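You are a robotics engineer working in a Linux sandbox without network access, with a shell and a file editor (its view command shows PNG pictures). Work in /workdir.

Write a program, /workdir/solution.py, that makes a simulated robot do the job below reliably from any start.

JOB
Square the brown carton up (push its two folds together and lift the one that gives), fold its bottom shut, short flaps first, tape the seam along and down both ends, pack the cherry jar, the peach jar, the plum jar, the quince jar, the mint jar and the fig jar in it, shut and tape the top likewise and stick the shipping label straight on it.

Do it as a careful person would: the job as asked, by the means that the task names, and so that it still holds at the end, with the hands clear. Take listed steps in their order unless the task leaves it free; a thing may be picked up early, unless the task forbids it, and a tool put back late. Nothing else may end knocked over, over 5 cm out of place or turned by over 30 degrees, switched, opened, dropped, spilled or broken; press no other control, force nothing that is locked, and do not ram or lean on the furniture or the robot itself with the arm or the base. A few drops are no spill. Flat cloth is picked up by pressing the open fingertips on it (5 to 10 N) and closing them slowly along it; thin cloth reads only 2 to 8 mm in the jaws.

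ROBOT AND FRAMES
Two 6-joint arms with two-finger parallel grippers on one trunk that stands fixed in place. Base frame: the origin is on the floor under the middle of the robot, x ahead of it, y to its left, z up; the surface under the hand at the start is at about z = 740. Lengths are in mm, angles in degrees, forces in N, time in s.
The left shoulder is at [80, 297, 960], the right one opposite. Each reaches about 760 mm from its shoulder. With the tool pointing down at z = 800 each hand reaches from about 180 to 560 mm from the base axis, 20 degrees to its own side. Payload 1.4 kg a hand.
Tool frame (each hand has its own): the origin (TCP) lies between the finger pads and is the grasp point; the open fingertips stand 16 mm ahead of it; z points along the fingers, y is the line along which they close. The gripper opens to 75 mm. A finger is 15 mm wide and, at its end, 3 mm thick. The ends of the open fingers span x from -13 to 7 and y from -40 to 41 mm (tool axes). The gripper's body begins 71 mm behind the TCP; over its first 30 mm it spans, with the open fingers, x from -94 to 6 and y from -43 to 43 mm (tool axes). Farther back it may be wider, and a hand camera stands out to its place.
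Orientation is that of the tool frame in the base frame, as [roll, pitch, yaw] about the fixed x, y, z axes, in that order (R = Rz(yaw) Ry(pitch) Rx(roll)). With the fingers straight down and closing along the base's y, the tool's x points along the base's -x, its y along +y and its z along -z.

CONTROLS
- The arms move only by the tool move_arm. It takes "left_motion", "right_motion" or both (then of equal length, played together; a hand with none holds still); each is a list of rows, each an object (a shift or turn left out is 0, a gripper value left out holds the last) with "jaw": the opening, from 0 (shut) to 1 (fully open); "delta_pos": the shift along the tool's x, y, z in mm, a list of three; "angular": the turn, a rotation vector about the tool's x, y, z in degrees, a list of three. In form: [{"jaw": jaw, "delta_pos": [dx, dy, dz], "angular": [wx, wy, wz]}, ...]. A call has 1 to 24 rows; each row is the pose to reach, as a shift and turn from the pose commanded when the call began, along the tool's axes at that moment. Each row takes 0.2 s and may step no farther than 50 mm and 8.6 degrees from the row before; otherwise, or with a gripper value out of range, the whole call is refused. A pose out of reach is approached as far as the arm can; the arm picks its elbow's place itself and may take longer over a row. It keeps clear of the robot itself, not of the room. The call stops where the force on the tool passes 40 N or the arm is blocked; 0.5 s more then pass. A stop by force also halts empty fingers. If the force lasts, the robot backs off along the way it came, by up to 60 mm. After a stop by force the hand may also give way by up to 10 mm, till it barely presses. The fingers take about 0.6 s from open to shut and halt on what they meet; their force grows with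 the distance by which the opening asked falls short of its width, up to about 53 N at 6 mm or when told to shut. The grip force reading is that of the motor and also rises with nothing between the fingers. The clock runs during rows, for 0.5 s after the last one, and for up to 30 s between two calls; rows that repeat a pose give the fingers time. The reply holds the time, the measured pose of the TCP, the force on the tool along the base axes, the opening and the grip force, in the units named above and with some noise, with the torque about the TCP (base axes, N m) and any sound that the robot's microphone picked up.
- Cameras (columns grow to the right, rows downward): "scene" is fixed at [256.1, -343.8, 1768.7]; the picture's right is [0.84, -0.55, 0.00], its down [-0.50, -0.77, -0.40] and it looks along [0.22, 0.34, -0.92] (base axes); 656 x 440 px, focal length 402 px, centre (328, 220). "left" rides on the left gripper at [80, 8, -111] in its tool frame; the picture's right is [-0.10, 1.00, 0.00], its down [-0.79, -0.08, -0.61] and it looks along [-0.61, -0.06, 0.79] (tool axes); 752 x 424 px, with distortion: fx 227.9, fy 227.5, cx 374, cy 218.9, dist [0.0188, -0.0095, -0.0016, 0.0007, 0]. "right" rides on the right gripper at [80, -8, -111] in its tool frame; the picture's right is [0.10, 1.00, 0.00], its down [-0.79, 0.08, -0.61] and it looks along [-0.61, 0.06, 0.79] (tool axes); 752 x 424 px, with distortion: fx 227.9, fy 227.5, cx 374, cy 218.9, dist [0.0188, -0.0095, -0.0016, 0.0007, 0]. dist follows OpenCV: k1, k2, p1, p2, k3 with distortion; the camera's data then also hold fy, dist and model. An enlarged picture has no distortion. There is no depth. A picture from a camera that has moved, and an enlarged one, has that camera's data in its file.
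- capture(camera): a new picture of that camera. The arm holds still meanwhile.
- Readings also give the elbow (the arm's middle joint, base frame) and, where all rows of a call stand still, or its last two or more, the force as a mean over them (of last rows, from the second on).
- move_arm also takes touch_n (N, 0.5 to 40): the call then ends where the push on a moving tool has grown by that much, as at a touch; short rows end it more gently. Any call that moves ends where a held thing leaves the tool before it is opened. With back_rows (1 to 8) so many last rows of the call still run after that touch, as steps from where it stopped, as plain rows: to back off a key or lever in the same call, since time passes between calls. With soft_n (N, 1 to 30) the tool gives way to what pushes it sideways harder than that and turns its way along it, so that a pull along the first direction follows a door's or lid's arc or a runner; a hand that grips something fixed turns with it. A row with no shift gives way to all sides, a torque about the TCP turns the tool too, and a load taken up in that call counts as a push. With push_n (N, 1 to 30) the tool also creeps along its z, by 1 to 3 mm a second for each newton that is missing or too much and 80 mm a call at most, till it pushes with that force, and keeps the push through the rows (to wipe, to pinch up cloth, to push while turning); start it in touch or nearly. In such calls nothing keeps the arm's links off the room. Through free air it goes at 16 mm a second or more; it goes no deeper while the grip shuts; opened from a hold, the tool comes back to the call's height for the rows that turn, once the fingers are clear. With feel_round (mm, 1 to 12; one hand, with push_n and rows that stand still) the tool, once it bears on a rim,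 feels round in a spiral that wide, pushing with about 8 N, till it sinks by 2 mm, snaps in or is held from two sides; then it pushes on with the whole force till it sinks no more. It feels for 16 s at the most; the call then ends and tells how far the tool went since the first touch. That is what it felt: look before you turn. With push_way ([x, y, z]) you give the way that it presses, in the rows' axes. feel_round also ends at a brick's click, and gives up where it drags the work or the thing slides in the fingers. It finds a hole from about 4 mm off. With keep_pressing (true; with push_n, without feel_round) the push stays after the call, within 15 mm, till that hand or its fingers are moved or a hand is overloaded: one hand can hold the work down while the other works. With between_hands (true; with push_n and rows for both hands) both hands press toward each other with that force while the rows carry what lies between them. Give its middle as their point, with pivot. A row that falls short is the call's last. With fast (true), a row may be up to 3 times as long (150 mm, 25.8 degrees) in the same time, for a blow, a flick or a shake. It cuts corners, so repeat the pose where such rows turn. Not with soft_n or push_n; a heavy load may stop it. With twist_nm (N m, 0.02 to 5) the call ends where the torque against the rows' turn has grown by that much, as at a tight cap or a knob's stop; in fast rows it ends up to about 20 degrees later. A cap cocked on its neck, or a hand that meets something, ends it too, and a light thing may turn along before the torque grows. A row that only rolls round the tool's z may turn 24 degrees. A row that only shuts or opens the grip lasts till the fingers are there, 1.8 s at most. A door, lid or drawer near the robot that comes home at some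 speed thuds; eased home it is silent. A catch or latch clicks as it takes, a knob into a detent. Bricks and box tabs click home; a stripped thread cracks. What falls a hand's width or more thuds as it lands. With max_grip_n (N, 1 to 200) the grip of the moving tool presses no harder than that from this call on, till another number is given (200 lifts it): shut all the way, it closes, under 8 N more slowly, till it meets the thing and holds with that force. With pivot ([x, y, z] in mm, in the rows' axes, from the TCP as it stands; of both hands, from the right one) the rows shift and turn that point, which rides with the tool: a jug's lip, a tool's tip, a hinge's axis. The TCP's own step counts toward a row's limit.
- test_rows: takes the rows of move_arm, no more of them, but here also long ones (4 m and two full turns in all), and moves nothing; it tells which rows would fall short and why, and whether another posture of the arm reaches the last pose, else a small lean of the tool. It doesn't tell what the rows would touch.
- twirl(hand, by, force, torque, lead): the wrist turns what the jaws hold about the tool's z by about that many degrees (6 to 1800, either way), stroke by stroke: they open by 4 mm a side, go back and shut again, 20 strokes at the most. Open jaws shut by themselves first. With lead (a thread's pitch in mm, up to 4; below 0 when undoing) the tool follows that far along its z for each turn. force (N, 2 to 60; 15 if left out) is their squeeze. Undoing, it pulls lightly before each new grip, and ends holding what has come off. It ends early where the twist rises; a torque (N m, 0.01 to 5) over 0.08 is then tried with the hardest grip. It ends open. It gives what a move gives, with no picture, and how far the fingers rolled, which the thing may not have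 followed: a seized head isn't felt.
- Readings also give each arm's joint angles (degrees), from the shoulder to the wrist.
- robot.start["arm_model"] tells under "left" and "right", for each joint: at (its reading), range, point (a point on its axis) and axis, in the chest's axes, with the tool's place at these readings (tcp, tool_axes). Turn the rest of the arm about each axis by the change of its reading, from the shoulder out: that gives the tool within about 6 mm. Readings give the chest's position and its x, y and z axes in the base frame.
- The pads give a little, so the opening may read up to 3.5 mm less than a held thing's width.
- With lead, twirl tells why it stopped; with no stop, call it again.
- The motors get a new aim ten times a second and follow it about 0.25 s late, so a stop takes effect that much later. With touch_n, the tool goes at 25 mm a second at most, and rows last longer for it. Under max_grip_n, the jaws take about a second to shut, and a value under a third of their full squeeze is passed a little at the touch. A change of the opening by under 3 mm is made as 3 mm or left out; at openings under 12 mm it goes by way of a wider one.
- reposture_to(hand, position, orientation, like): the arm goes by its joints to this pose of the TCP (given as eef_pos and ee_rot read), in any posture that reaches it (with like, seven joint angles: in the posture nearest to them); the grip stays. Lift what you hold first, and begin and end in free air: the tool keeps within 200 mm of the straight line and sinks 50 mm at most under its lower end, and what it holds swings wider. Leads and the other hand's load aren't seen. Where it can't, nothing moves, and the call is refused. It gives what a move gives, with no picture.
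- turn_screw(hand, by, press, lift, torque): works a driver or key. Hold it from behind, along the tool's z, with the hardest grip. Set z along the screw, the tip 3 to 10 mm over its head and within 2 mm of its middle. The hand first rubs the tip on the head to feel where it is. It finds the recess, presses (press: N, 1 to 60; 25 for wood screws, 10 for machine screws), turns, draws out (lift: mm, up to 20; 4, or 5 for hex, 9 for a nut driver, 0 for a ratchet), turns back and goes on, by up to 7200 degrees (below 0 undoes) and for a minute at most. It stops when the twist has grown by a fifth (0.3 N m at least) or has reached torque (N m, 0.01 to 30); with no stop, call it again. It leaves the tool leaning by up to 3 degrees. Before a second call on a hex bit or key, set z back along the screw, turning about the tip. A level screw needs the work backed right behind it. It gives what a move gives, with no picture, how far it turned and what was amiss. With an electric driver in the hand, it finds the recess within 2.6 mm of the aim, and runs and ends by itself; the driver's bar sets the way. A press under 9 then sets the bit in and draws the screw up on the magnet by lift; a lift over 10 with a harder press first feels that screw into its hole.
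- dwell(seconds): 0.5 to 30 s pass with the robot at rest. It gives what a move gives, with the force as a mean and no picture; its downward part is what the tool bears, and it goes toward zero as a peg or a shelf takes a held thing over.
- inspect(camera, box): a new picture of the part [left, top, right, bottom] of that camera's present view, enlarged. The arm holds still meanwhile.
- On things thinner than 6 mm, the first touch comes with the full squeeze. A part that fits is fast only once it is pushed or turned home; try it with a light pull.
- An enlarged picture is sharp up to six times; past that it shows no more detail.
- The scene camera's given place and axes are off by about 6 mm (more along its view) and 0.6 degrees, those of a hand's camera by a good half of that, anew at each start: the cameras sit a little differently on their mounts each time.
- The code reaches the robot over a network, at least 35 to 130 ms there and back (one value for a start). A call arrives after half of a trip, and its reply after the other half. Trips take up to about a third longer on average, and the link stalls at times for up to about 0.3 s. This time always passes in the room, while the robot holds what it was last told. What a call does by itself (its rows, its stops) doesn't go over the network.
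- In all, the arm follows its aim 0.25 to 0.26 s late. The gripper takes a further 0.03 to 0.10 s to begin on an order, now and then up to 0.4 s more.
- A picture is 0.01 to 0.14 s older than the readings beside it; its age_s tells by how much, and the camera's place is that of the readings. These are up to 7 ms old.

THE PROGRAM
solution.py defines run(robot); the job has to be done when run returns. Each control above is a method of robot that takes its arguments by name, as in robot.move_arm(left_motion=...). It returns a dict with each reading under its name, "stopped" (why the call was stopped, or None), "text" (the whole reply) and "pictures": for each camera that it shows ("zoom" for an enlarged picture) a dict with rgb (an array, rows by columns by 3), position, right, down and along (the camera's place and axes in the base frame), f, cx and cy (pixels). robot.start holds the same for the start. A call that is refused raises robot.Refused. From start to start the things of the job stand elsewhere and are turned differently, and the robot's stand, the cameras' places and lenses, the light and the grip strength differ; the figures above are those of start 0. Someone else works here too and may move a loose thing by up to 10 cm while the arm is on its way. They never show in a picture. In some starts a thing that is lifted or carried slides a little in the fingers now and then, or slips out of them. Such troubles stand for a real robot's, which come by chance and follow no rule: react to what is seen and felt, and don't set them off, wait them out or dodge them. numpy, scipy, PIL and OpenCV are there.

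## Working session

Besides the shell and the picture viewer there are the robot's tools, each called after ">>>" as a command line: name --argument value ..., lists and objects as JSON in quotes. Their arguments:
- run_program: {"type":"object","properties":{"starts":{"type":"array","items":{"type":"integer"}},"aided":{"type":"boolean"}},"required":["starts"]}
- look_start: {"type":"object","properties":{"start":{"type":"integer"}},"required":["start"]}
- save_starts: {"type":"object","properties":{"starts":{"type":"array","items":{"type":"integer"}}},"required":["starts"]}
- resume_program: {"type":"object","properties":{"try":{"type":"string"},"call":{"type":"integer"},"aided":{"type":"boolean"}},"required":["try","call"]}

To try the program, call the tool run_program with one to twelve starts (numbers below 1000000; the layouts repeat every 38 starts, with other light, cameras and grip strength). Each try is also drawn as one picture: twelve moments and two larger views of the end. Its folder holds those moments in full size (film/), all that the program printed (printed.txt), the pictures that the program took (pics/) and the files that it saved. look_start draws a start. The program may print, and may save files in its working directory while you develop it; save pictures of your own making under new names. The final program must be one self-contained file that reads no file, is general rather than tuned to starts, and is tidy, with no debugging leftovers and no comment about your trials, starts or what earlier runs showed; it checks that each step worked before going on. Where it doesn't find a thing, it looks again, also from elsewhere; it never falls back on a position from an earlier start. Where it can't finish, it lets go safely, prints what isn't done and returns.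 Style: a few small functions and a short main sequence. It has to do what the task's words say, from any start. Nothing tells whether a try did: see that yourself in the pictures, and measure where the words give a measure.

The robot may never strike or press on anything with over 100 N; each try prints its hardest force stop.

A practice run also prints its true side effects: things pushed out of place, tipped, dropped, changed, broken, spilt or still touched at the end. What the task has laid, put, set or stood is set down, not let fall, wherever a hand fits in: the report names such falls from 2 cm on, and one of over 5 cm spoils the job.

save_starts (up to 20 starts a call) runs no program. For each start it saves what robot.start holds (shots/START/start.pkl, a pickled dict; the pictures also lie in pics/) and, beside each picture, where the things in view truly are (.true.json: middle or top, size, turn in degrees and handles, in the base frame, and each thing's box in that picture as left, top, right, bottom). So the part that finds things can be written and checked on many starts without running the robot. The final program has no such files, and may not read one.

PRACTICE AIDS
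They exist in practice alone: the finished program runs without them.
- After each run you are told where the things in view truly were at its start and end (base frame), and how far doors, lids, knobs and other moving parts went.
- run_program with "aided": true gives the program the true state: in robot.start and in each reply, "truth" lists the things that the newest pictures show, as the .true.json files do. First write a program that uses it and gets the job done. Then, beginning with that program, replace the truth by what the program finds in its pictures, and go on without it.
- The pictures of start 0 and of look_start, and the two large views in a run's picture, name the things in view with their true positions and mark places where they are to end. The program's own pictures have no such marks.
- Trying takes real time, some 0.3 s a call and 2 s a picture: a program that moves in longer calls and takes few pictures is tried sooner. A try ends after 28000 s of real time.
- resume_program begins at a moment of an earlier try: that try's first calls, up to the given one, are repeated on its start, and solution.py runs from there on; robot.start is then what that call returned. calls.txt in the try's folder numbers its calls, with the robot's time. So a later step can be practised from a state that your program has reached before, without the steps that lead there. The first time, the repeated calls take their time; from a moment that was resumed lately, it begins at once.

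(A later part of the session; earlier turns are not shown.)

>>> run_program --starts '[1,2,4,5,6,7,8,10,20,31]' --aided true

```text
start 1: the program ran to its end; ended at 1033 s after 489 calls; force stops 0; side effects: none; picture: runs/093_start1/film.png
truly, at the start (base frame, mm): cherry jar middle [428.0, 518.0, 770.0], turned 159.0 degrees; brown carton inside top [495.0, 178.0, 818.0], turned -106.0 degrees; peach jar middle [567.0, 446.0, 770.0], turned 19.0 degrees; plum jar middle [513.0, 344.0, 770.0], turned -144.0 degrees; quince jar middle [702.0, 381.0, 770.0], turned 27.0 degrees; mint jar middle [733.0, 120.0, 770.0], turned -150.0 degrees; fig jar middle [679.0, 488.0, 770.0], turned -12.0 degrees; shipping label middle [539.0, -361.0, 815.0], turned -113.0 degrees; brown carton right bottom flap middle [404.0, 12.0, 744.0], turned to -0.0 degrees (shut 90.0, open 0.0); brown carton back bottom flap middle [410.0, 47.0, 751.0], turned to 0.0 degrees (shut 90.0, open 0.0); brown carton left bottom flap middle [466.0, 223.0, 748.0], turned to 0.0 degrees (shut 90.0, open 0.0); brown carton back wall middle [490.0, 23.0, 751.0], turned to 178.0 degrees (shut 90.0, open 0.0); brown carton front bottom flap middle [453.0, 191.0, 742.0], turned to 0.0 degrees (shut 90.0, open 0.0); brown carton left wall middle [543.0, 201.0, 748.0], turned to 2.0 degrees (shut 90.0, open 0.0); brown carton back top flap middle [571.0, 0.0, 751.0], turned to 0.0 degrees (shut 90.0, open 0.0); brown carton left top flap middle [620.0, 178.0, 748.0], turned to 0.0 degrees (shut 90.0, open 0.0)
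truly, at the end (base frame, mm): brown carton middle [524.0, 24.0, 861.0], turned 140.0 degrees; cherry jar middle [428.0, 518.0, 770.0], turned 159.0 degrees; brown carton inside top [475.0, -36.0, 901.0], turned 140.0 degrees; peach jar middle [468.0, 439.0, 770.0], turned -22.0 degrees; plum jar middle [482.0, 368.0, 770.0], turned 157.0 degrees; quince jar middle [387.0, 596.0, 770.0], turned 96.0 degrees; mint jar middle [393.0, 368.0, 770.0], turned -52.0 degrees; fig jar middle [403.0, 428.0, 770.0], turned -23.0 degrees; shipping label middle [539.0, -361.0, 815.0], turned -113.0 degrees; brown carton back bottom flap middle [418.0, -96.0, 945.0], turned to -8.6 degrees (shut 90.0, open 0.0); brown carton back wall middle [422.0, -91.0, 861.0], turned to 92.3 degrees (shut 90.0, open 0.0); brown carton right bottom flap middle [415.0, 12.0, 908.0], turned to 82.4 degrees (shut 90.0, open 0.0); brown carton right wall middle [387.0, 37.0, 861.0], turned to 87.7 degrees (shut 90.0, open 0.0); brown carton left bottom flap middle [531.0, -80.0, 909.0], turned to 81.0 degrees (shut 90.0, open 0.0); brown carton front bottom flap middle [524.0, 24.0, 945.0], turned to 0.0 degrees (shut 90.0, open 0.0); brown carton back top flap middle [422.0, -91.0, 778.0], turned to 1.0 degrees (shut 90.0, open 0.0)
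truly, parts that move: brown carton right bottom flap turns from 90 (shut) to 0 (open) degrees: -0 at the start, -0 to 138.2 on the way, 82.4 at the end; brown carton back bottom flap turns from 90 (shut) to 0 (open) degrees: 0 at the start, -40.6 to 0.5 on the way, -8.6 at the end; brown carton left bottom flap turns from 90 (shut) to 0 (open) degrees: 0 at the start, 0 to 136 on the way, 81 at the end; brown carton back wall turns from 90 (shut) to 0 (open) degrees: 178 at the start, 45 to 178 on the way, 92.3 at the end; brown carton front bottom flap turns from 90 (shut) to 0 (open) degrees: 0 at the start, 0 to 0 on the way, 0 at the end; brown carton left wall turns from 90 (shut) to 0 (open) degrees: 2 at the start, 2 to 135 on the way, 87.7 at the end; brown carton back top flap turns from 90 (shut) to 0 (open) degrees: 0 at the start, -4.4 to 1.2 on the way, 1 at the end; brown carton left top flap turns from 90 (shut) to 0 (open) degrees: 0 at the start, -1.4 to 0 on the way, -1.2 at the end

start 2: the program ran to its end; ended at 1085 s after 442 calls; force stops 0; side effects: post carton right is still touched; picture: runs/093_start2/film.png
truly, at the start (base frame, mm): cherry jar middle [468.0, 228.0, 770.0], turned -154.0 degrees; brown carton inside top [399.0, 29.0, 818.0], turned -101.0 degrees; peach jar middle [668.0, 145.0, 770.0], turned 93.0 degrees; plum jar middle [492.0, 316.0, 770.0], turned -70.0 degrees; quince jar middle [651.0, 233.0, 770.0], turned -153.0 degrees; mint jar middle [663.0, 349.0, 770.0], turned 112.0 degrees; fig jar middle [488.0, 471.0, 770.0], turned 95.0 degrees; shipping label middle [583.0, -451.0, 815.0], turned -117.0 degrees; brown carton back bottom flap middle [328.0, -110.0, 751.0], turned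 to 0.0 degrees (shut 90.0, open 0.0); brown carton front bottom flap middle [356.0, 37.0, 742.0], turned to 0.0 degrees (shut 90.0, open 0.0); brown carton left bottom flap middle [366.0, 71.0, 748.0], turned to 0.0 degrees (shut 90.0, open 0.0); brown carton back wall middle [411.0, -125.0, 751.0], turned to 178.0 degrees (shut 90.0, open 0.0); brown carton left wall middle [445.0, 57.0, 748.0], turned to 2.0 degrees (shut 90.0, open 0.0); brown carton back top flap middle [493.0, -141.0, 751.0], turned to 0.0 degrees (shut 90.0, open 0.0); brown carton front top flap middle [521.0, 7.0, 742.0], turned to 0.0 degrees (shut 90.0, open 0.0); brown carton left top flap middle [523.0, 42.0, 748.0], turned to 0.0 degrees (shut 90.0, open 0.0)
truly, at the end (base frame, mm): brown carton middle [293.0, 77.0, 862.0], turned 172.0 degrees; cherry jar middle [413.0, 456.0, 770.0], turned -148.0 degrees; brown carton inside top [279.0, 1.0, 901.0], turned 172.0 degrees; peach jar middle [413.0, 545.0, 770.0], turned 42.0 degrees; plum jar middle [487.0, 352.0, 770.0], turned -141.0 degrees; quince jar middle [353.0, 589.0, 770.0], turned -167.0 degrees; mint jar middle [341.0, 516.0, 770.0], turned -175.0 degrees; fig jar middle [524.0, 445.0, 765.0], turned 36.0 degrees; shipping label middle [583.0, -451.0, 815.0], turned -117.0 degrees; brown carton front bottom flap middle [283.0, 39.0, 908.0], turned to 89.5 degrees (shut 90.0, open 0.0); brown carton back bottom flap middle [273.0, -37.0, 907.0], turned to 88.3 degrees (shut 90.0, open 0.0); brown carton back wall middle [273.0, -75.0, 860.0], turned to 90.0 degrees (shut 90.0, open 0.0); brown carton left bottom flap middle [351.0, -9.0, 910.0], turned to 89.7 degrees (shut 90.0, open 0.0); brown carton right bottom flap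 middle [206.0, 11.0, 896.0], turned to 89.7 degrees (shut 90.0, open 0.0); brown carton left wall middle [393.0, -14.0, 872.0], turned to 90.0 degrees (shut 90.0, open 0.0); brown carton right wall middle [172.0, 16.0, 851.0], turned to 90.0 degrees (shut 90.0, open 0.0)
truly, parts that move: brown carton back bottom flap turns from 90 (shut) to 0 (open) degrees: 0 at the start, -42.4 to 90.4 on the way, 88.3 at the end; brown carton front bottom flap turns from 90 (shut) to 0 (open) degrees: 0 at the start, 0 to 90.4 on the way, 89.5 at the end; brown carton left bottom flap turns from 90 (shut) to 0 (open) degrees: 0 at the start, 0 to 138.3 on the way, 89.7 at the end; brown carton back wall turns from 90 (shut) to 0 (open) degrees: 178 at the start, 45 to 178 on the way, 90 at the end; brown carton left wall turns from 90 (shut) to 0 (open) degrees: 2 at the start, 2 to 135 on the way, 90 at the end; brown carton back top flap turns from 90 (shut) to 0 (open) degrees: 0 at the start, -3.2 to 2.1 on the way, 0.2 at the end; brown carton front top flap turns from 90 (shut) to 0 (open) degrees: 0 at the start, -2.5 to 2.5 on the way, 0.4 at the end; brown carton left top flap turns from 90 (shut) to 0 (open) degrees: 0 at the start, -0.8 to 1.4 on the way, 1.4 at the end

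start 4: the program ran to its end; ended at 1182 s after 469 calls; force stops 0; side effects: post carton right is still touched; picture: runs/093_start4/film.png
truly, at the start (base frame, mm): brown carton middle [436.0, 45.0, 742.0], turned -55.0 degrees; cherry jar middle [490.0, 330.0, 770.0], turned -144.0 degrees; brown carton inside top [403.0, 22.0, 818.0], turned -55.0 degrees; peach jar middle [540.0, 233.0, 770.0], turned 13.0 degrees; plum jar middle [691.0, 268.0, 770.0], turned 31.0 degrees; quince jar middle [385.0, 285.0, 770.0], turned -116.0 degrees; mint jar middle [656.0, 369.0, 770.0], turned 45.0 degrees; fig jar middle [555.0, 477.0, 770.0], turned 37.0 degrees; shipping label middle [576.0, -488.0, 815.0], turned -86.0 degrees; brown carton left bottom flap middle [350.0, 28.0, 748.0], turned to 0.0 degrees (shut 90.0, open 0.0); brown carton front bottom flap middle [367.0, -3.0, 742.0], turned to 0.0 degrees (shut 90.0, open 0.0); brown carton left wall middle [416.0, 73.0, 748.0], turned to 2.0 degrees (shut 90.0, open 0.0); brown carton back bottom flap middle [452.0, -126.0, 751.0], turned to 0.0 degrees (shut 90.0, open 0.0); brown carton left top flap middle [482.0, 119.0, 748.0], turned to 0.0 degrees (shut 90.0, open 0.0); brown carton back wall middle [521.0, -79.0, 751.0], turned to 178.0 degrees (shut 90.0, open 0.0); brown carton front top flap middle [505.0, 92.0, 742.0], turned to 0.0 degrees (shut 90.0, open 0.0)
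truly, at the end (base frame, mm): brown carton middle [277.0, 15.0, 863.0], turned 179.0 degrees; cherry jar middle [490.0, 330.0, 770.0], turned -144.0 degrees; brown carton inside top [265.0, -61.0, 900.0], turned 179.0 degrees; peach jar middle [386.0, 446.0, 770.0], turned 34.0 degrees; plum jar middle [411.0, 541.0, 770.0], turned 79.0 degrees; quince jar middle [444.0, 390.0, 770.0], turned -177.0 degrees; mint jar middle [335.0, 528.0, 770.0], turned 44.0 degrees; fig jar middle [458.0, 464.0, 770.0], turned -5.0 degrees; shipping label middle [576.0, -488.0, 815.0], turned -86.0 degrees; brown carton back bottom flap middle [264.0, -100.0, 908.0], turned to 87.8 degrees (shut 90.0, open 0.0); brown carton back wall middle [276.0, -138.0, 862.0], turned to 89.4 degrees (shut 90.0, open 0.0); brown carton left bottom flap middle [336.0, -63.0, 923.0], turned to 89.6 degrees (shut 90.0, open 0.0); brown carton right bottom flap middle [195.0, -60.0, 883.0], turned to 89.7 degrees (shut 90.0, open 0.0); brown carton front bottom flap middle [264.0, -23.0, 907.0], turned to 89.3 degrees (shut 90.0, open 0.0); brown carton left wall middle [384.0, -64.0, 893.0], turned to 90.6 degrees (shut 90.0, open 0.0); brown carton back top flap middle [299.0, -138.0, 782.0], turned to 1.1 degrees (shut 90.0, open 0.0)
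truly, parts that move: brown carton left bottom flap turns from 90 (shut) to 0 (open) degrees: 0 at the start, 0 to 141.9 on the way, 89.6 at the end; brown carton front bottom flap turns from 90 (shut) to 0 (open) degrees: 0 at the start, 0 to 90.3 on the way, 89.3 at the end; brown carton left wall turns from 90 (shut) to 0 (open) degrees: 2 at the start, 2 to 135 on the way, 90.6 at the end; brown carton back bottom flap turns from 90 (shut) to 0 (open) degrees: 0 at the start, -39.7 to 90.3 on the way, 87.8 at the end; brown carton left top flap turns from 90 (shut) to 0 (open) degrees: 0 at the start, -1.2 to 1.3 on the way, 1.3 at the end; brown carton back wall turns from 90 (shut) to 0 (open) degrees: 178 at the start, 45 to 178 on the way, 89.4 at the end; brown carton front top flap turns from 90 (shut) to 0 (open) degrees: 0 at the start, -1.9 to 2.8 on the way, -0.8 at the end; brown carton right bottom flap turns from 90 (shut) to 0 (open) degrees: -0 at the start, -0.2 to 137.5 on the way, 89.7 at the end

start 5: the program ran to its end; ended at 1327 s after 652 calls; force stops 0; side effects: none; picture: runs/093_start5/film.png
truly, at the start (base frame, mm): cherry jar middle [455.0, 337.0, 770.0], turned -77.0 degrees; brown carton inside top [468.0, 74.0, 818.0], turned -86.0 degrees; peach jar middle [536.0, 232.0, 770.0], turned 5.0 degrees; plum jar middle [700.0, 216.0, 770.0], turned 164.0 degrees; quince jar middle [715.0, 356.0, 770.0], turned -4.0 degrees; mint jar middle [576.0, 333.0, 770.0], turned -154.0 degrees; fig jar middle [670.0, 112.0, 770.0], turned -67.0 degrees; shipping label middle [524.0, -460.0, 815.0], turned -82.0 degrees; brown carton back bottom flap middle [435.0, -79.0, 751.0], turned to 0.0 degrees (shut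 90.0, open 0.0); brown carton front bottom flap middle [424.0, 71.0, 742.0], turned to 0.0 degrees (shut 90.0, open 0.0); brown carton left bottom flap middle [425.0, 106.0, 748.0], turned to 0.0 degrees (shut 90.0, open 0.0); brown carton back wall middle [519.0, -72.0, 751.0], turned to 178.0 degrees (shut 90.0, open 0.0); brown carton left wall middle [505.0, 112.0, 748.0], turned to 2.0 degrees (shut 90.0, open 0.0); brown carton back top flap middle [602.0, -66.0, 751.0], turned to 0.0 degrees (shut 90.0, open 0.0); red tape gun middle [525.0, -291.0, 769.0], turned 8.0 degrees; brown carton front top flap middle [591.0, 83.0, 742.0], turned to 0.0 degrees (shut 90.0, open 0.0)
truly, at the end (base frame, mm): brown carton middle [500.0, -82.0, 787.0], turned -83.0 degrees; cherry jar middle [471.0, -156.0, 778.0], turned 120.0 degrees; brown carton inside top [424.0, -92.0, 748.0], turned -83.0 degrees; quince jar middle [458.0, -88.0, 774.0], turned -144.0 degrees; shipping label middle [524.0, -460.0, 815.0], turned -82.0 degrees; brown carton back top flap middle [377.0, -99.0, 857.0], turned to 51.0 degrees (shut 90.0, open 0.0); brown carton right top flap middle [433.0, -165.0, 831.0], turned to 87.3 degrees (shut 90.0, open 0.0); brown carton back wall middle [348.0, -102.0, 787.0], turned to 90.4 degrees (shut 90.0, open 0.0); brown carton right wall middle [438.0, -203.0, 787.0], turned to 89.6 degrees (shut 90.0, open 0.0); brown carton front top flap middle [500.0, -82.0, 871.0], turned to -0.1 degrees (shut 90.0, open 0.0); brown carton left top flap middle [415.0, -19.0, 831.0], turned to 86.8 degrees (shut 90.0, open 0.0); brown carton right bottom flap middle [433.0, -165.0, 745.0], turned to 89.7 degrees (shut 90.0, open 0.0); brown carton back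 bottom flap middle [386.0, -97.0, 742.0], turned to 90.0 degrees (shut 90.0, open 0.0); brown carton left wall middle [410.0, 19.0, 787.0], turned to 89.6 degrees (shut 90.0, open 0.0); brown carton front bottom flap middle [462.0, -87.0, 742.0], turned to 90.0 degrees (shut 90.0, open 0.0); brown carton left bottom flap middle [415.0, -19.0, 745.0], turned to 89.7 degrees (shut 90.0, open 0.0)
truly, parts that move: brown carton back bottom flap turns from 90 (shut) to 0 (open) degrees: 0 at the start, -41.7 to 90.5 on the way, 90 at the end; brown carton front bottom flap turns from 90 (shut) to 0 (open) degrees: 0 at the start, 0 to 90.5 on the way, 90 at the end; brown carton left bottom flap turns from 90 (shut) to 0 (open) degrees: 0 at the start, 0 to 139.3 on the way, 89.7 at the end; brown carton back wall turns from 90 (shut) to 0 (open) degrees: 178 at the start, 45 to 178 on the way, 90.4 at the end; brown carton left wall turns from 90 (shut) to 0 (open) degrees: 2 at the start, 2 to 135 on the way, 89.6 at the end; brown carton back top flap turns from 90 (shut) to 0 (open) degrees: 0 at the start, -3.5 to 90.3 on the way, 51 at the end; brown carton front top flap turns from 90 (shut) to 0 (open) degrees: 0 at the start, -1.9 to 3.1 on the way, -0.1 at the end; brown carton right bottom flap turns from 90 (shut) to 0 (open) degrees: -0 at the start, -0 to 139.6 on the way, 89.7 at the end

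start 6: the program ran to its end; ended at 448 s after 223 calls; force stops 5, the hardest at 49 N; side effects: post carton back is still touched; picture: runs/093_start6/film.png
truly, at the start (base frame, mm): brown carton middle [347.0, 32.0, 742.0], turned -78.0 degrees; cherry jar middle [492.0, 348.0, 770.0], turned 148.0 degrees; brown carton inside top [309.0, 23.0, 818.0], turned -78.0 degrees; peach jar middle [389.0, 236.0, 770.0], turned 73.0 degrees; plum jar middle [452.0, 468.0, 770.0], turned 61.0 degrees; quince jar middle [390.0, 351.0, 770.0], turned 66.0 degrees; mint jar middle [296.0, 214.0, 770.0], turned -174.0 degrees; fig jar middle [568.0, 94.0, 770.0], turned 20.0 degrees; shipping label middle [600.0, -421.0, 815.0], turned -86.0 degrees; brown carton left bottom flap middle [262.0, 49.0, 748.0], turned to 0.0 degrees (shut 90.0, open 0.0); brown carton front bottom flap middle [265.0, 14.0, 742.0], turned to 0.0 degrees (shut 90.0, open 0.0); brown carton left wall middle [340.0, 66.0, 748.0], turned to 2.0 degrees (shut 90.0, open 0.0); brown carton back bottom flap middle [298.0, -132.0, 751.0], turned to 0.0 degrees (shut 90.0, open 0.0); brown carton back wall middle [380.0, -114.0, 751.0], turned to 178.0 degrees (shut 90.0, open 0.0); brown carton left top flap middle [418.0, 84.0, 748.0], turned to 0.0 degrees (shut 90.0, open 0.0); brown carton front top flap middle [429.0, 50.0, 742.0], turned to 0.0 degrees (shut 90.0, open 0.0)
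truly, at the end (base frame, mm): brown carton middle [428.0, 105.0, 742.0], turned -78.0 degrees; cherry jar middle [492.0, 348.0, 770.0], turned 148.0 degrees; brown carton inside top [390.0, 97.0, 818.0], turned -78.0 degrees; peach jar middle [273.0, 547.0, 770.0], turned 119.0 degrees; plum jar middle [452.0, 468.0, 770.0], turned 61.0 degrees; quince jar middle [390.0, 351.0, 770.0], turned 66.0 degrees; mint jar middle [332.0, 597.0, 770.0], turned -81.0 degrees; fig jar middle [395.0, 545.0, 770.0], turned 4.0 degrees; shipping label middle [600.0, -421.0, 815.0], turned -86.0 degrees; brown carton back bottom flap middle [378.0, -59.0, 751.0], turned to 0.2 degrees (shut 90.0, open 0.0); brown carton right bottom flap middle [390.0, -93.0, 744.0], turned to -0.0 degrees (shut 90.0, open 0.0); brown carton front top flap middle [510.0, 123.0, 742.0], turned to 0.1 degrees (shut 90.0, open 0.0); brown carton back wall middle [460.0, -41.0, 751.0], turned to 178.0 degrees (shut 90.0, open 0.0); brown carton back top flap middle [542.0, -24.0, 751.0], turned to 0.0 degrees (shut 90.0, open 0.0); brown carton left wall middle [421.0, 139.0, 748.0], turned to 2.0 degrees (shut 90.0, open 0.0); brown carton left top flap middle [499.0, 156.0, 748.0], turned to 0.0 degrees (shut 90.0, open 0.0)
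truly, parts that move: brown carton left bottom flap turns from 90 (shut) to 0 (open) degrees: 0 at the start, 0 to 0 on the way, 0 at the end; brown carton front bottom flap turns from 90 (shut) to 0 (open) degrees: 0 at the start, 0 to 0.1 on the way, 0.1 at the end; brown carton left wall turns from 90 (shut) to 0 (open) degrees: 2 at the start, 2 to 2 on the way, 2 at the end; brown carton back bottom flap turns from 90 (shut) to 0 (open) degrees: 0 at the start, 0 to 0.2 on the way, 0.2 at the end; brown carton back wall turns from 90 (shut) to 0 (open) degrees: 178 at the start, 178 to 178 on the way, 178 at the end; brown carton left top flap turns from 90 (shut) to 0 (open) degrees: 0 at the start, 0 to 0 on the way, 0 at the end; brown carton front top flap turns from 90 (shut) to 0 (open) degrees: 0 at the start, 0 to 0.1 on the way, 0.1 at the end; brown carton back top flap turns from 90 (shut) to 0 (open) degrees: 0 at the start, 0 to 0 on the way, 0 at the end

start 7: the program ran to its end; ended at 1691 s after 649 calls; force stops 0; side effects: none; picture: runs/093_start7/film.png
truly, at the start (base frame, mm): brown carton middle [443.0, 69.0, 742.0], turned -88.0 degrees; cherry jar middle [330.0, 224.0, 770.0], turned 34.0 degrees; brown carton inside top [403.0, 68.0, 818.0], turned -88.0 degrees; peach jar middle [481.0, 487.0, 770.0], turned -6.0 degrees; plum jar middle [356.0, 324.0, 770.0], turned 22.0 degrees; quince jar middle [528.0, 405.0, 770.0], turned 143.0 degrees; mint jar middle [319.0, 437.0, 770.0], turned -148.0 degrees; fig jar middle [552.0, 218.0, 770.0], turned 137.0 degrees; shipping label middle [534.0, -477.0, 815.0], turned -74.0 degrees; brown carton front bottom flap middle [359.0, 66.0, 742.0], turned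 to 0.0 degrees (shut 90.0, open 0.0); brown carton left bottom flap middle [361.0, 101.0, 748.0], turned to 0.0 degrees (shut 90.0, open 0.0); brown carton back bottom flap middle [365.0, -84.0, 751.0], turned to 0.0 degrees (shut 90.0, open 0.0); brown carton left wall middle [441.0, 104.0, 748.0], turned to 2.0 degrees (shut 90.0, open 0.0); brown carton back wall middle [449.0, -80.0, 751.0], turned to 178.0 degrees (shut 90.0, open 0.0); brown carton left top flap middle [521.0, 108.0, 748.0], turned to 0.0 degrees (shut 90.0, open 0.0); brown carton front top flap middle [527.0, 73.0, 742.0], turned to 0.0 degrees (shut 90.0, open 0.0)
truly, at the end (base frame, mm): brown carton middle [393.0, -43.0, 787.0], turned 2.0 degrees; cherry jar middle [366.0, 583.0, 770.0], turned 21.0 degrees; brown carton inside top [396.0, -121.0, 749.0], turned 2.0 degrees; peach jar middle [481.0, 487.0, 770.0], turned -6.0 degrees; plum jar middle [356.0, 324.0, 770.0], turned 22.0 degrees; quince jar middle [305.0, 541.0, 770.0], turned -136.0 degrees; mint jar middle [319.0, 437.0, 770.0], turned -148.0 degrees; fig jar middle [424.0, 543.0, 770.0], turned -144.0 degrees; shipping label middle [534.0, -477.0, 815.0], turned -74.0 degrees; brown carton left top flap middle [285.0, -123.0, 869.0], turned to 0.8 degrees (shut 90.0, open 0.0); brown carton back top flap middle [398.0, -161.0, 853.0], turned to 62.5 degrees (shut 90.0, open 0.0); brown carton front top flap middle [393.0, -42.0, 871.0], turned to 0.3 degrees (shut 90.0, open 0.0); brown carton left wall middle [284.0, -124.0, 789.0], turned to 89.8 degrees (shut 90.0, open 0.0); brown carton back wall middle [399.0, -197.0, 791.0], turned to 90.2 degrees (shut 90.0, open 0.0); brown carton right top flap middle [508.0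, -114.0, 869.0], turned to -0.7 degrees (shut 90.0, open 0.0); brown carton left bottom flap middle [322.0, -124.0, 747.0], turned to 89.7 degrees (shut 90.0, open 0.0)
truly, parts that move: brown carton front bottom flap turns from 90 (shut) to 0 (open) degrees: 0 at the start, 0 to 90.4 on the way, 89.5 at the end; brown carton left bottom flap turns from 90 (shut) to 0 (open) degrees: 0 at the start, 0 to 137.9 on the way, 89.7 at the end; brown carton back bottom flap turns from 90 (shut) to 0 (open) degrees: 0 at the start, -43.3 to 90.4 on the way, 88.8 at the end; brown carton left wall turns from 90 (shut) to 0 (open) degrees: 2 at the start, 2 to 135 on the way, 89.8 at the end; brown carton back wall turns from 90 (shut) to 0 (open) degrees: 178 at the start, 45 to 178 on the way, 90.2 at the end; brown carton left top flap turns from 90 (shut) to 0 (open) degrees: 0 at the start, -0.6 to 2.3 on the way, 0.8 at the end; brown carton front top flap turns from 90 (shut) to 0 (open) degrees: 0 at the start, -1.9 to 9.2 on the way, 0.3 at the end; brown carton right bottom flap turns from 90 (shut) to 0 (open) degrees: -0 at the start, -0.1 to 143 on the way, 89.9 at the end

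start 8: the program did not end by itself; ended at 95 s after 47 calls; force stops 0; side effects: none; picture: runs/093_start8/film.png
truly, at the start (base frame, mm): cherry jar middle [548.0, 13.0, 770.0], turned -78.0 degrees; brown carton inside top [335.0, 46.0, 818.0], turned -115.0 degrees; peach jar middle [298.0, 292.0, 770.0], turned 44.0 degrees; plum jar middle [507.0, 294.0, 770.0], turned -38.0 degrees; quince jar middle [449.0, 408.0, 770.0], turned 94.0 degrees; mint jar middle [486.0, 205.0, 770.0], turned 135.0 degrees; fig jar middle [577.0, 154.0, 770.0], turned 100.0 degrees; shipping label middle [557.0, -515.0, 815.0], turned -94.0 degrees; brown carton back bottom flap middle [233.0, -71.0, 751.0], turned to 0.0 degrees (shut 90.0, open 0.0); brown carton back wall middle [309.0, -106.0, 751.0], turned to 178.0 degrees (shut 90.0, open 0.0); brown carton left bottom flap middle [313.0, 95.0, 748.0], turned to 0.0 degrees (shut 90.0, open 0.0); brown carton front bottom flap middle [295.0, 65.0, 742.0], turned to 0.0 degrees (shut 90.0, open 0.0); brown carton left wall middle [386.0, 62.0, 748.0], turned to 2.0 degrees (shut 90.0, open 0.0); brown carton back top flap middle [385.0, -141.0, 751.0], turned to 0.0 degrees (shut 90.0, open 0.0); brown carton front top flap middle [447.0, -5.0, 742.0], turned to 0.0 degrees (shut 90.0, open 0.0); brown carton left top flap middle [459.0, 29.0, 748.0], turned to 0.0 degrees (shut 90.0, open 0.0)
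truly, at the end (base frame, mm): cherry jar middle [548.0, 13.0, 770.0], turned -78.0 degrees; brown carton inside top [335.0, 46.0, 818.0], turned -115.0 degrees; peach jar middle [298.0, 292.0, 770.0], turned 44.0 degrees; plum jar middle [507.0, 294.0, 770.0], turned -38.0 degrees; quince jar middle [449.0, 408.0, 770.0], turned 94.0 degrees; mint jar middle [486.0, 205.0, 770.0], turned 135.0 degrees; fig jar middle [577.0, 154.0, 770.0], turned 100.0 degrees; shipping label middle [557.0, -515.0, 815.0], turned -94.0 degrees; brown carton right wall middle [294.0, -138.0, 744.0], turned to 2.0 degrees (shut 90.0, open 0.0); brown carton back wall middle [309.0, -106.0, 751.0], turned to 178.0 degrees (shut 90.0, open 0.0); red tape gun middle [415.0, -311.0, 769.0], turned 16.0 degrees; brown carton back top flap middle [385.0, -141.0, 751.0], turned to 0.0 degrees (shut 90.0, open 0.0); brown carton left bottom flap middle [313.0, 95.0, 748.0], turned to 0.0 degrees (shut 90.0, open 0.0); brown carton right bottom flap middle [222.0, -105.0, 744.0], turned to -0.0 degrees (shut 90.0, open 0.0); brown carton back bottom flap middle [233.0, -71.0, 751.0], turned to 0.0 degrees (shut 90.0, open 0.0); brown carton front bottom flap middle [295.0, 65.0, 742.0], turned to 0.0 degrees (shut 90.0, open 0.0)
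truly, parts that move: brown carton back bottom flap turns from 90 (shut) to 0 (open) degrees: 0 at the start, 0 to 0 on the way, 0 at the end; brown carton back wall turns from 90 (shut) to 0 (open) degrees: 178 at the start, 178 to 178 on the way, 178 at the end; brown carton left bottom flap turns from 90 (shut) to 0 (open) degrees: 0 at the start, 0 to 0 on the way, 0 at the end; brown carton front bottom flap turns from 90 (shut) to 0 (open) degrees: 0 at the start, 0 to 0 on the way, 0 at the end; brown carton left wall turns from 90 (shut) to 0 (open) degrees: 2 at the start, 2 to 2 on the way, 2 at the end; brown carton back top flap turns from 90 (shut) to 0 (open) degrees: 0 at the start, 0 to 0 on the way, 0 at the end; brown carton front top flap turns from 90 (shut) to 0 (open) degrees: 0 at the start, 0 to 0 on the way, 0 at the end; brown carton left top flap turns from 90 (shut) to 0 (open) degrees: 0 at the start, 0 to 0 on the way, 0 at the end

start 10: the simulator could not run this start; take another

start 20: the program ran to its end; ended at 269 s after 130 calls; force stops 5, the hardest at 59 N; side effects: post jar is still touched; picture: runs/093_start20/film.png
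truly, at the start (base frame, mm): brown carton middle [332.0, 91.0, 742.0], turned -91.0 degrees; cherry jar middle [275.0, 354.0, 770.0], turned -71.0 degrees; brown carton inside top [292.0, 92.0, 818.0], turned -91.0 degrees; peach jar middle [254.0, 262.0, 770.0], turned 62.0 degrees; plum jar middle [521.0, 45.0, 770.0], turned -31.0 degrees; quince jar middle [483.0, 268.0, 770.0], turned -106.0 degrees; mint jar middle [578.0, 239.0, 770.0], turned -171.0 degrees; fig jar middle [507.0, 446.0, 770.0], turned 176.0 degrees; shipping label middle [386.0, -473.0, 815.0], turned -109.0 degrees; brown carton back bottom flap middle [244.0, -57.0, 751.0], turned to 0.0 degrees (shut 90.0, open 0.0); brown carton back wall middle [328.0, -59.0, 751.0], turned to 178.0 degrees (shut 90.0, open 0.0); brown carton front bottom flap middle [248.0, 93.0, 742.0], turned to 0.0 degrees (shut 90.0, open 0.0); brown carton left bottom flap middle [253.0, 128.0, 748.0], turned to 0.0 degrees (shut 90.0, open 0.0); brown carton left wall middle [332.0, 126.0, 748.0], turned to 2.0 degrees (shut 90.0, open 0.0); brown carton back top flap middle [412.0, -61.0, 751.0], turned to 0.0 degrees (shut 90.0, open 0.0); brown carton front top flap middle [415.0, 89.0, 742.0], turned to 0.0 degrees (shut 90.0, open 0.0)
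truly, at the end (base frame, mm): brown carton middle [332.0, 91.0, 742.0], turned -91.0 degrees; cherry jar middle [275.0, 354.0, 770.0], turned -71.0 degrees; brown carton inside top [292.0, 92.0, 818.0], turned -91.0 degrees; peach jar middle [290.0, 548.0, 770.0], turned 154.0 degrees; plum jar middle [379.0, 479.0, 770.0], turned -11.0 degrees; quince jar middle [361.0, 485.0, 832.0], turned -37.0 degrees; mint jar middle [350.0, 591.0, 770.0], turned -18.0 degrees; fig jar middle [455.0, 465.0, 770.0], turned 167.0 degrees; red tape gun middle [339.0, -247.0, 769.0], turned 4.0 degrees; brown carton left wall middle [332.0, 126.0, 748.0], turned to 2.0 degrees (shut 90.0, open 0.0); ball of twine middle [720.0, 560.0, 775.0], turned -90.0 degrees; brown carton left top flap middle [412.0, 124.0, 748.0], turned to 0.0 degrees (shut 90.0, open 0.0); brown carton left bottom flap middle [253.0, 128.0, 748.0], turned to 0.0 degrees (shut 90.0, open 0.0); brown carton right bottom flap middle [247.0, -92.0, 744.0], turned to -0.0 degrees (shut 90.0, open 0.0); brown carton right wall middle [327.0, -94.0, 744.0], turned to 2.0 degrees (shut 90.0, open 0.0); brown carton front top flap middle [415.0, 89.0, 742.0], turned to 0.0 degrees (shut 90.0, open 0.0)
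truly, parts that move: brown carton back bottom flap turns from 90 (shut) to 0 (open) degrees: 0 at the start, 0 to 0 on the way, 0 at the end; brown carton back wall turns from 90 (shut) to 0 (open) degrees: 178 at the start, 178 to 178 on the way, 178 at the end; brown carton front bottom flap turns from 90 (shut) to 0 (open) degrees: 0 at the start, 0 to 0 on the way, 0 at the end; brown carton left bottom flap turns from 90 (shut) to 0 (open) degrees: 0 at the start, 0 to 0 on the way, 0 at the end; brown carton left wall turns from 90 (shut) to 0 (open) degrees: 2 at the start, 2 to 2 on the way, 2 at the end; brown carton back top flap turns from 90 (shut) to 0 (open) degrees: 0 at the start, 0 to 0 on the way, 0 at the end; brown carton front top flap turns from 90 (shut) to 0 (open) degrees: 0 at the start, 0 to 0 on the way, 0 at the end; brown carton left top flap turns from 90 (shut) to 0 (open) degrees: 0 at the start, 0 to 0 on the way, 0 at the end

start 31: the program ran to its end; ended at 476 s after 235 calls; force stops 2, the hardest at 43 N; side effects: post carton back is still touched; picture: runs/093_start31/film.png
truly, at the start (base frame, mm): brown carton middle [507.0, 46.0, 742.0], turned -80.0 degrees; cherry jar middle [387.0, 243.0, 770.0], turned -21.0 degrees; brown carton inside top [468.0, 39.0, 818.0], turned -80.0 degrees; peach jar middle [287.0, 246.0, 770.0], turned 68.0 degrees; plum jar middle [432.0, 375.0, 770.0], turned 108.0 degrees; quince jar middle [567.0, 218.0, 770.0], turned 20.0 degrees; mint jar middle [651.0, 327.0, 770.0], turned -160.0 degrees; fig jar middle [539.0, 438.0, 770.0], turned 44.0 degrees; shipping label middle [530.0, -473.0, 815.0], turned -108.0 degrees; brown carton front bottom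 flap middle [424.0, 31.0, 742.0], turned to 0.0 degrees (shut 90.0, open 0.0); brown carton back bottom flap middle [450.0, -116.0, 751.0], turned to 0.0 degrees (shut 90.0, open 0.0); brown carton left bottom flap middle [422.0, 67.0, 748.0], turned to 0.0 degrees (shut 90.0, open 0.0); brown carton left wall middle [501.0, 80.0, 748.0], turned to 2.0 degrees (shut 90.0, open 0.0); brown carton back wall middle [532.0, -102.0, 751.0], turned to 178.0 degrees (shut 90.0, open 0.0); red tape gun middle [465.0, -307.0, 769.0], turned -3.0 degrees; brown carton left top flap middle [580.0, 94.0, 748.0], turned to 0.0 degrees (shut 90.0, open 0.0)
truly, at the end (base frame, mm): brown carton middle [503.0, 14.0, 742.0], turned -79.0 degrees; cherry jar middle [276.0, 533.0, 770.0], turned 50.0 degrees; brown carton inside top [464.0, 6.0, 818.0], turned -79.0 degrees; peach jar middle [341.0, 468.0, 770.0], turned 66.0 degrees; plum jar middle [432.0, 375.0, 770.0], turned 108.0 degrees; quince jar middle [316.0, 587.0, 770.0], turned 0.0 degrees; mint jar middle [378.0, 543.0, 770.0], turned -84.0 degrees; fig jar middle [442.0, 461.0, 770.0], turned 6.0 degrees; shipping label middle [506.0, -539.0, 815.0], turned -100.0 degrees; brown carton back bottom flap middle [448.0, -149.0, 751.0], turned to -0.8 degrees (shut 90.0, open 0.0); brown carton left wall middle [496.0, 48.0, 748.0], turned to 2.0 degrees (shut 90.0, open 0.0); brown carton right bottom flap middle [459.0, -183.0, 744.0], turned to 0.0 degrees (shut 90.0, open 0.0); brown carton front top flap middle [585.0, 29.0, 742.0], turned to 0.1 degrees (shut 90.0, open 0.0); brown carton front bottom flap middle [420.0, -2.0, 742.0], turned to 0.1 degrees (shut 90.0, open 0.0); brown carton back wall middle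 [531.0, -134.0, 751.0], turned to 178.0 degrees (shut 90.0, open 0.0); brown carton left top flap middle [575.0, 63.0, 748.0], turned to 0.0 degrees (shut 90.0, open 0.0)
truly, parts that move: brown carton front bottom flap turns from 90 (shut) to 0 (open) degrees: 0 at the start, 0 to 0.1 on the way, 0.1 at the end; brown carton back bottom flap turns from 90 (shut) to 0 (open) degrees: 0 at the start, -2.3 to 0.4 on the way, -0.8 at the end; brown carton left bottom flap turns from 90 (shut) to 0 (open) degrees: 0 at the start, 0 to 0 on the way, 0 at the end; brown carton left wall turns from 90 (shut) to 0 (open) degrees: 2 at the start, 2 to 2 on the way, 2 at the end; brown carton back wall turns from 90 (shut) to 0 (open) degrees: 178 at the start, 178 to 178 on the way, 178 at the end; brown carton left top flap turns from 90 (shut) to 0 (open) degrees: 0 at the start, 0 to 0 on the way, 0 at the end; brown carton right bottom flap turns from 90 (shut) to 0 (open) degrees: -0 at the start, -0 to -0 on the way, 0 at the end; brown carton front top flap turns from 90 (shut) to 0 (open) degrees: 0 at the start, 0 to 0.1 on the way, 0.1 at the end
```

```bash
cd /workdir/src; cat l2.sh; ls /workdir/runs | tail -15; wc -l *.py
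```

```text
#!/bin/bash
# brief: only troubles, shifts with low ease, tape and gun lines
for d in /workdir/runs/$1*; do echo "#### $(basename $d)"; grep -vE "^ put|^ at .*ease (1[0-9]|[7-9])|likelier.* -[0-9]+$|^ c \[|\] s[0-9]+ est|heard: snap|${2:-^$}" $d/log.txt | sed -E 's/^== ([0-9]+) [a-z_]+ call ([0-9]+).*/=\1@\2/; s/ out of reach, approached as far as the arm can//; s/(bbf|fbf|lbf|rbf|rtf|ftf|btf|ltf):(-?0|90|1|-1)( |$)//g' | awk '/^=/{printf "%s ",$0; next} /^TROUBLE/{n++} n>2 && !/^TROUBLE|^FAILED/{if(!k)next} {print}' | cut -c1-${3:-200}; done
088_start26
089_start26
090_start35
091_start35
092_start35
093_start1
093_start10
093_start2
093_start20
093_start31
093_start4
093_start5
093_start6
093_start7
093_start8
   170 arms.py
    14 b.py
     7 cache.py
   117 dev.py
    10 ed.py
   141 fetch.py
   127 fold.py
   185 geo.py
     9 m.py
    57 main.py
    46 o.py
    44 off.py
    89 pack.py
   146 plan.py
   117 room.py
   168 shift.py
   195 sight.py
   151 square.py
   115 survey.py
     5 t.py
    34 t1.py
    20 t10.py
     8 t11.py
    15 t12.py
    26 t13.py
    25 t14.py
    12 t15.py
    11 t16.py
     9 t17.py
    30 t18.py
    17 t19.py
     4 t2.py
     5 t20.py
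     7 t21.py
    17 t22.py
     7 t23.py
     8 t24.py
    10 t25.py
     6 t3.py
    26 t4.py
    20 t5.py
    11 t6.py
    28 t7.py
    55 t8.py
    20 t9.py
    87 tape.py
   149 things.py
     8 v.py
    18 w.py
    22 x1.py
    22 x2.py
    10 x3.py
     1 x4.py
    28 x5.py
    17 x6.py
    32 x7.py
    22 x8.py
  2760 total
```

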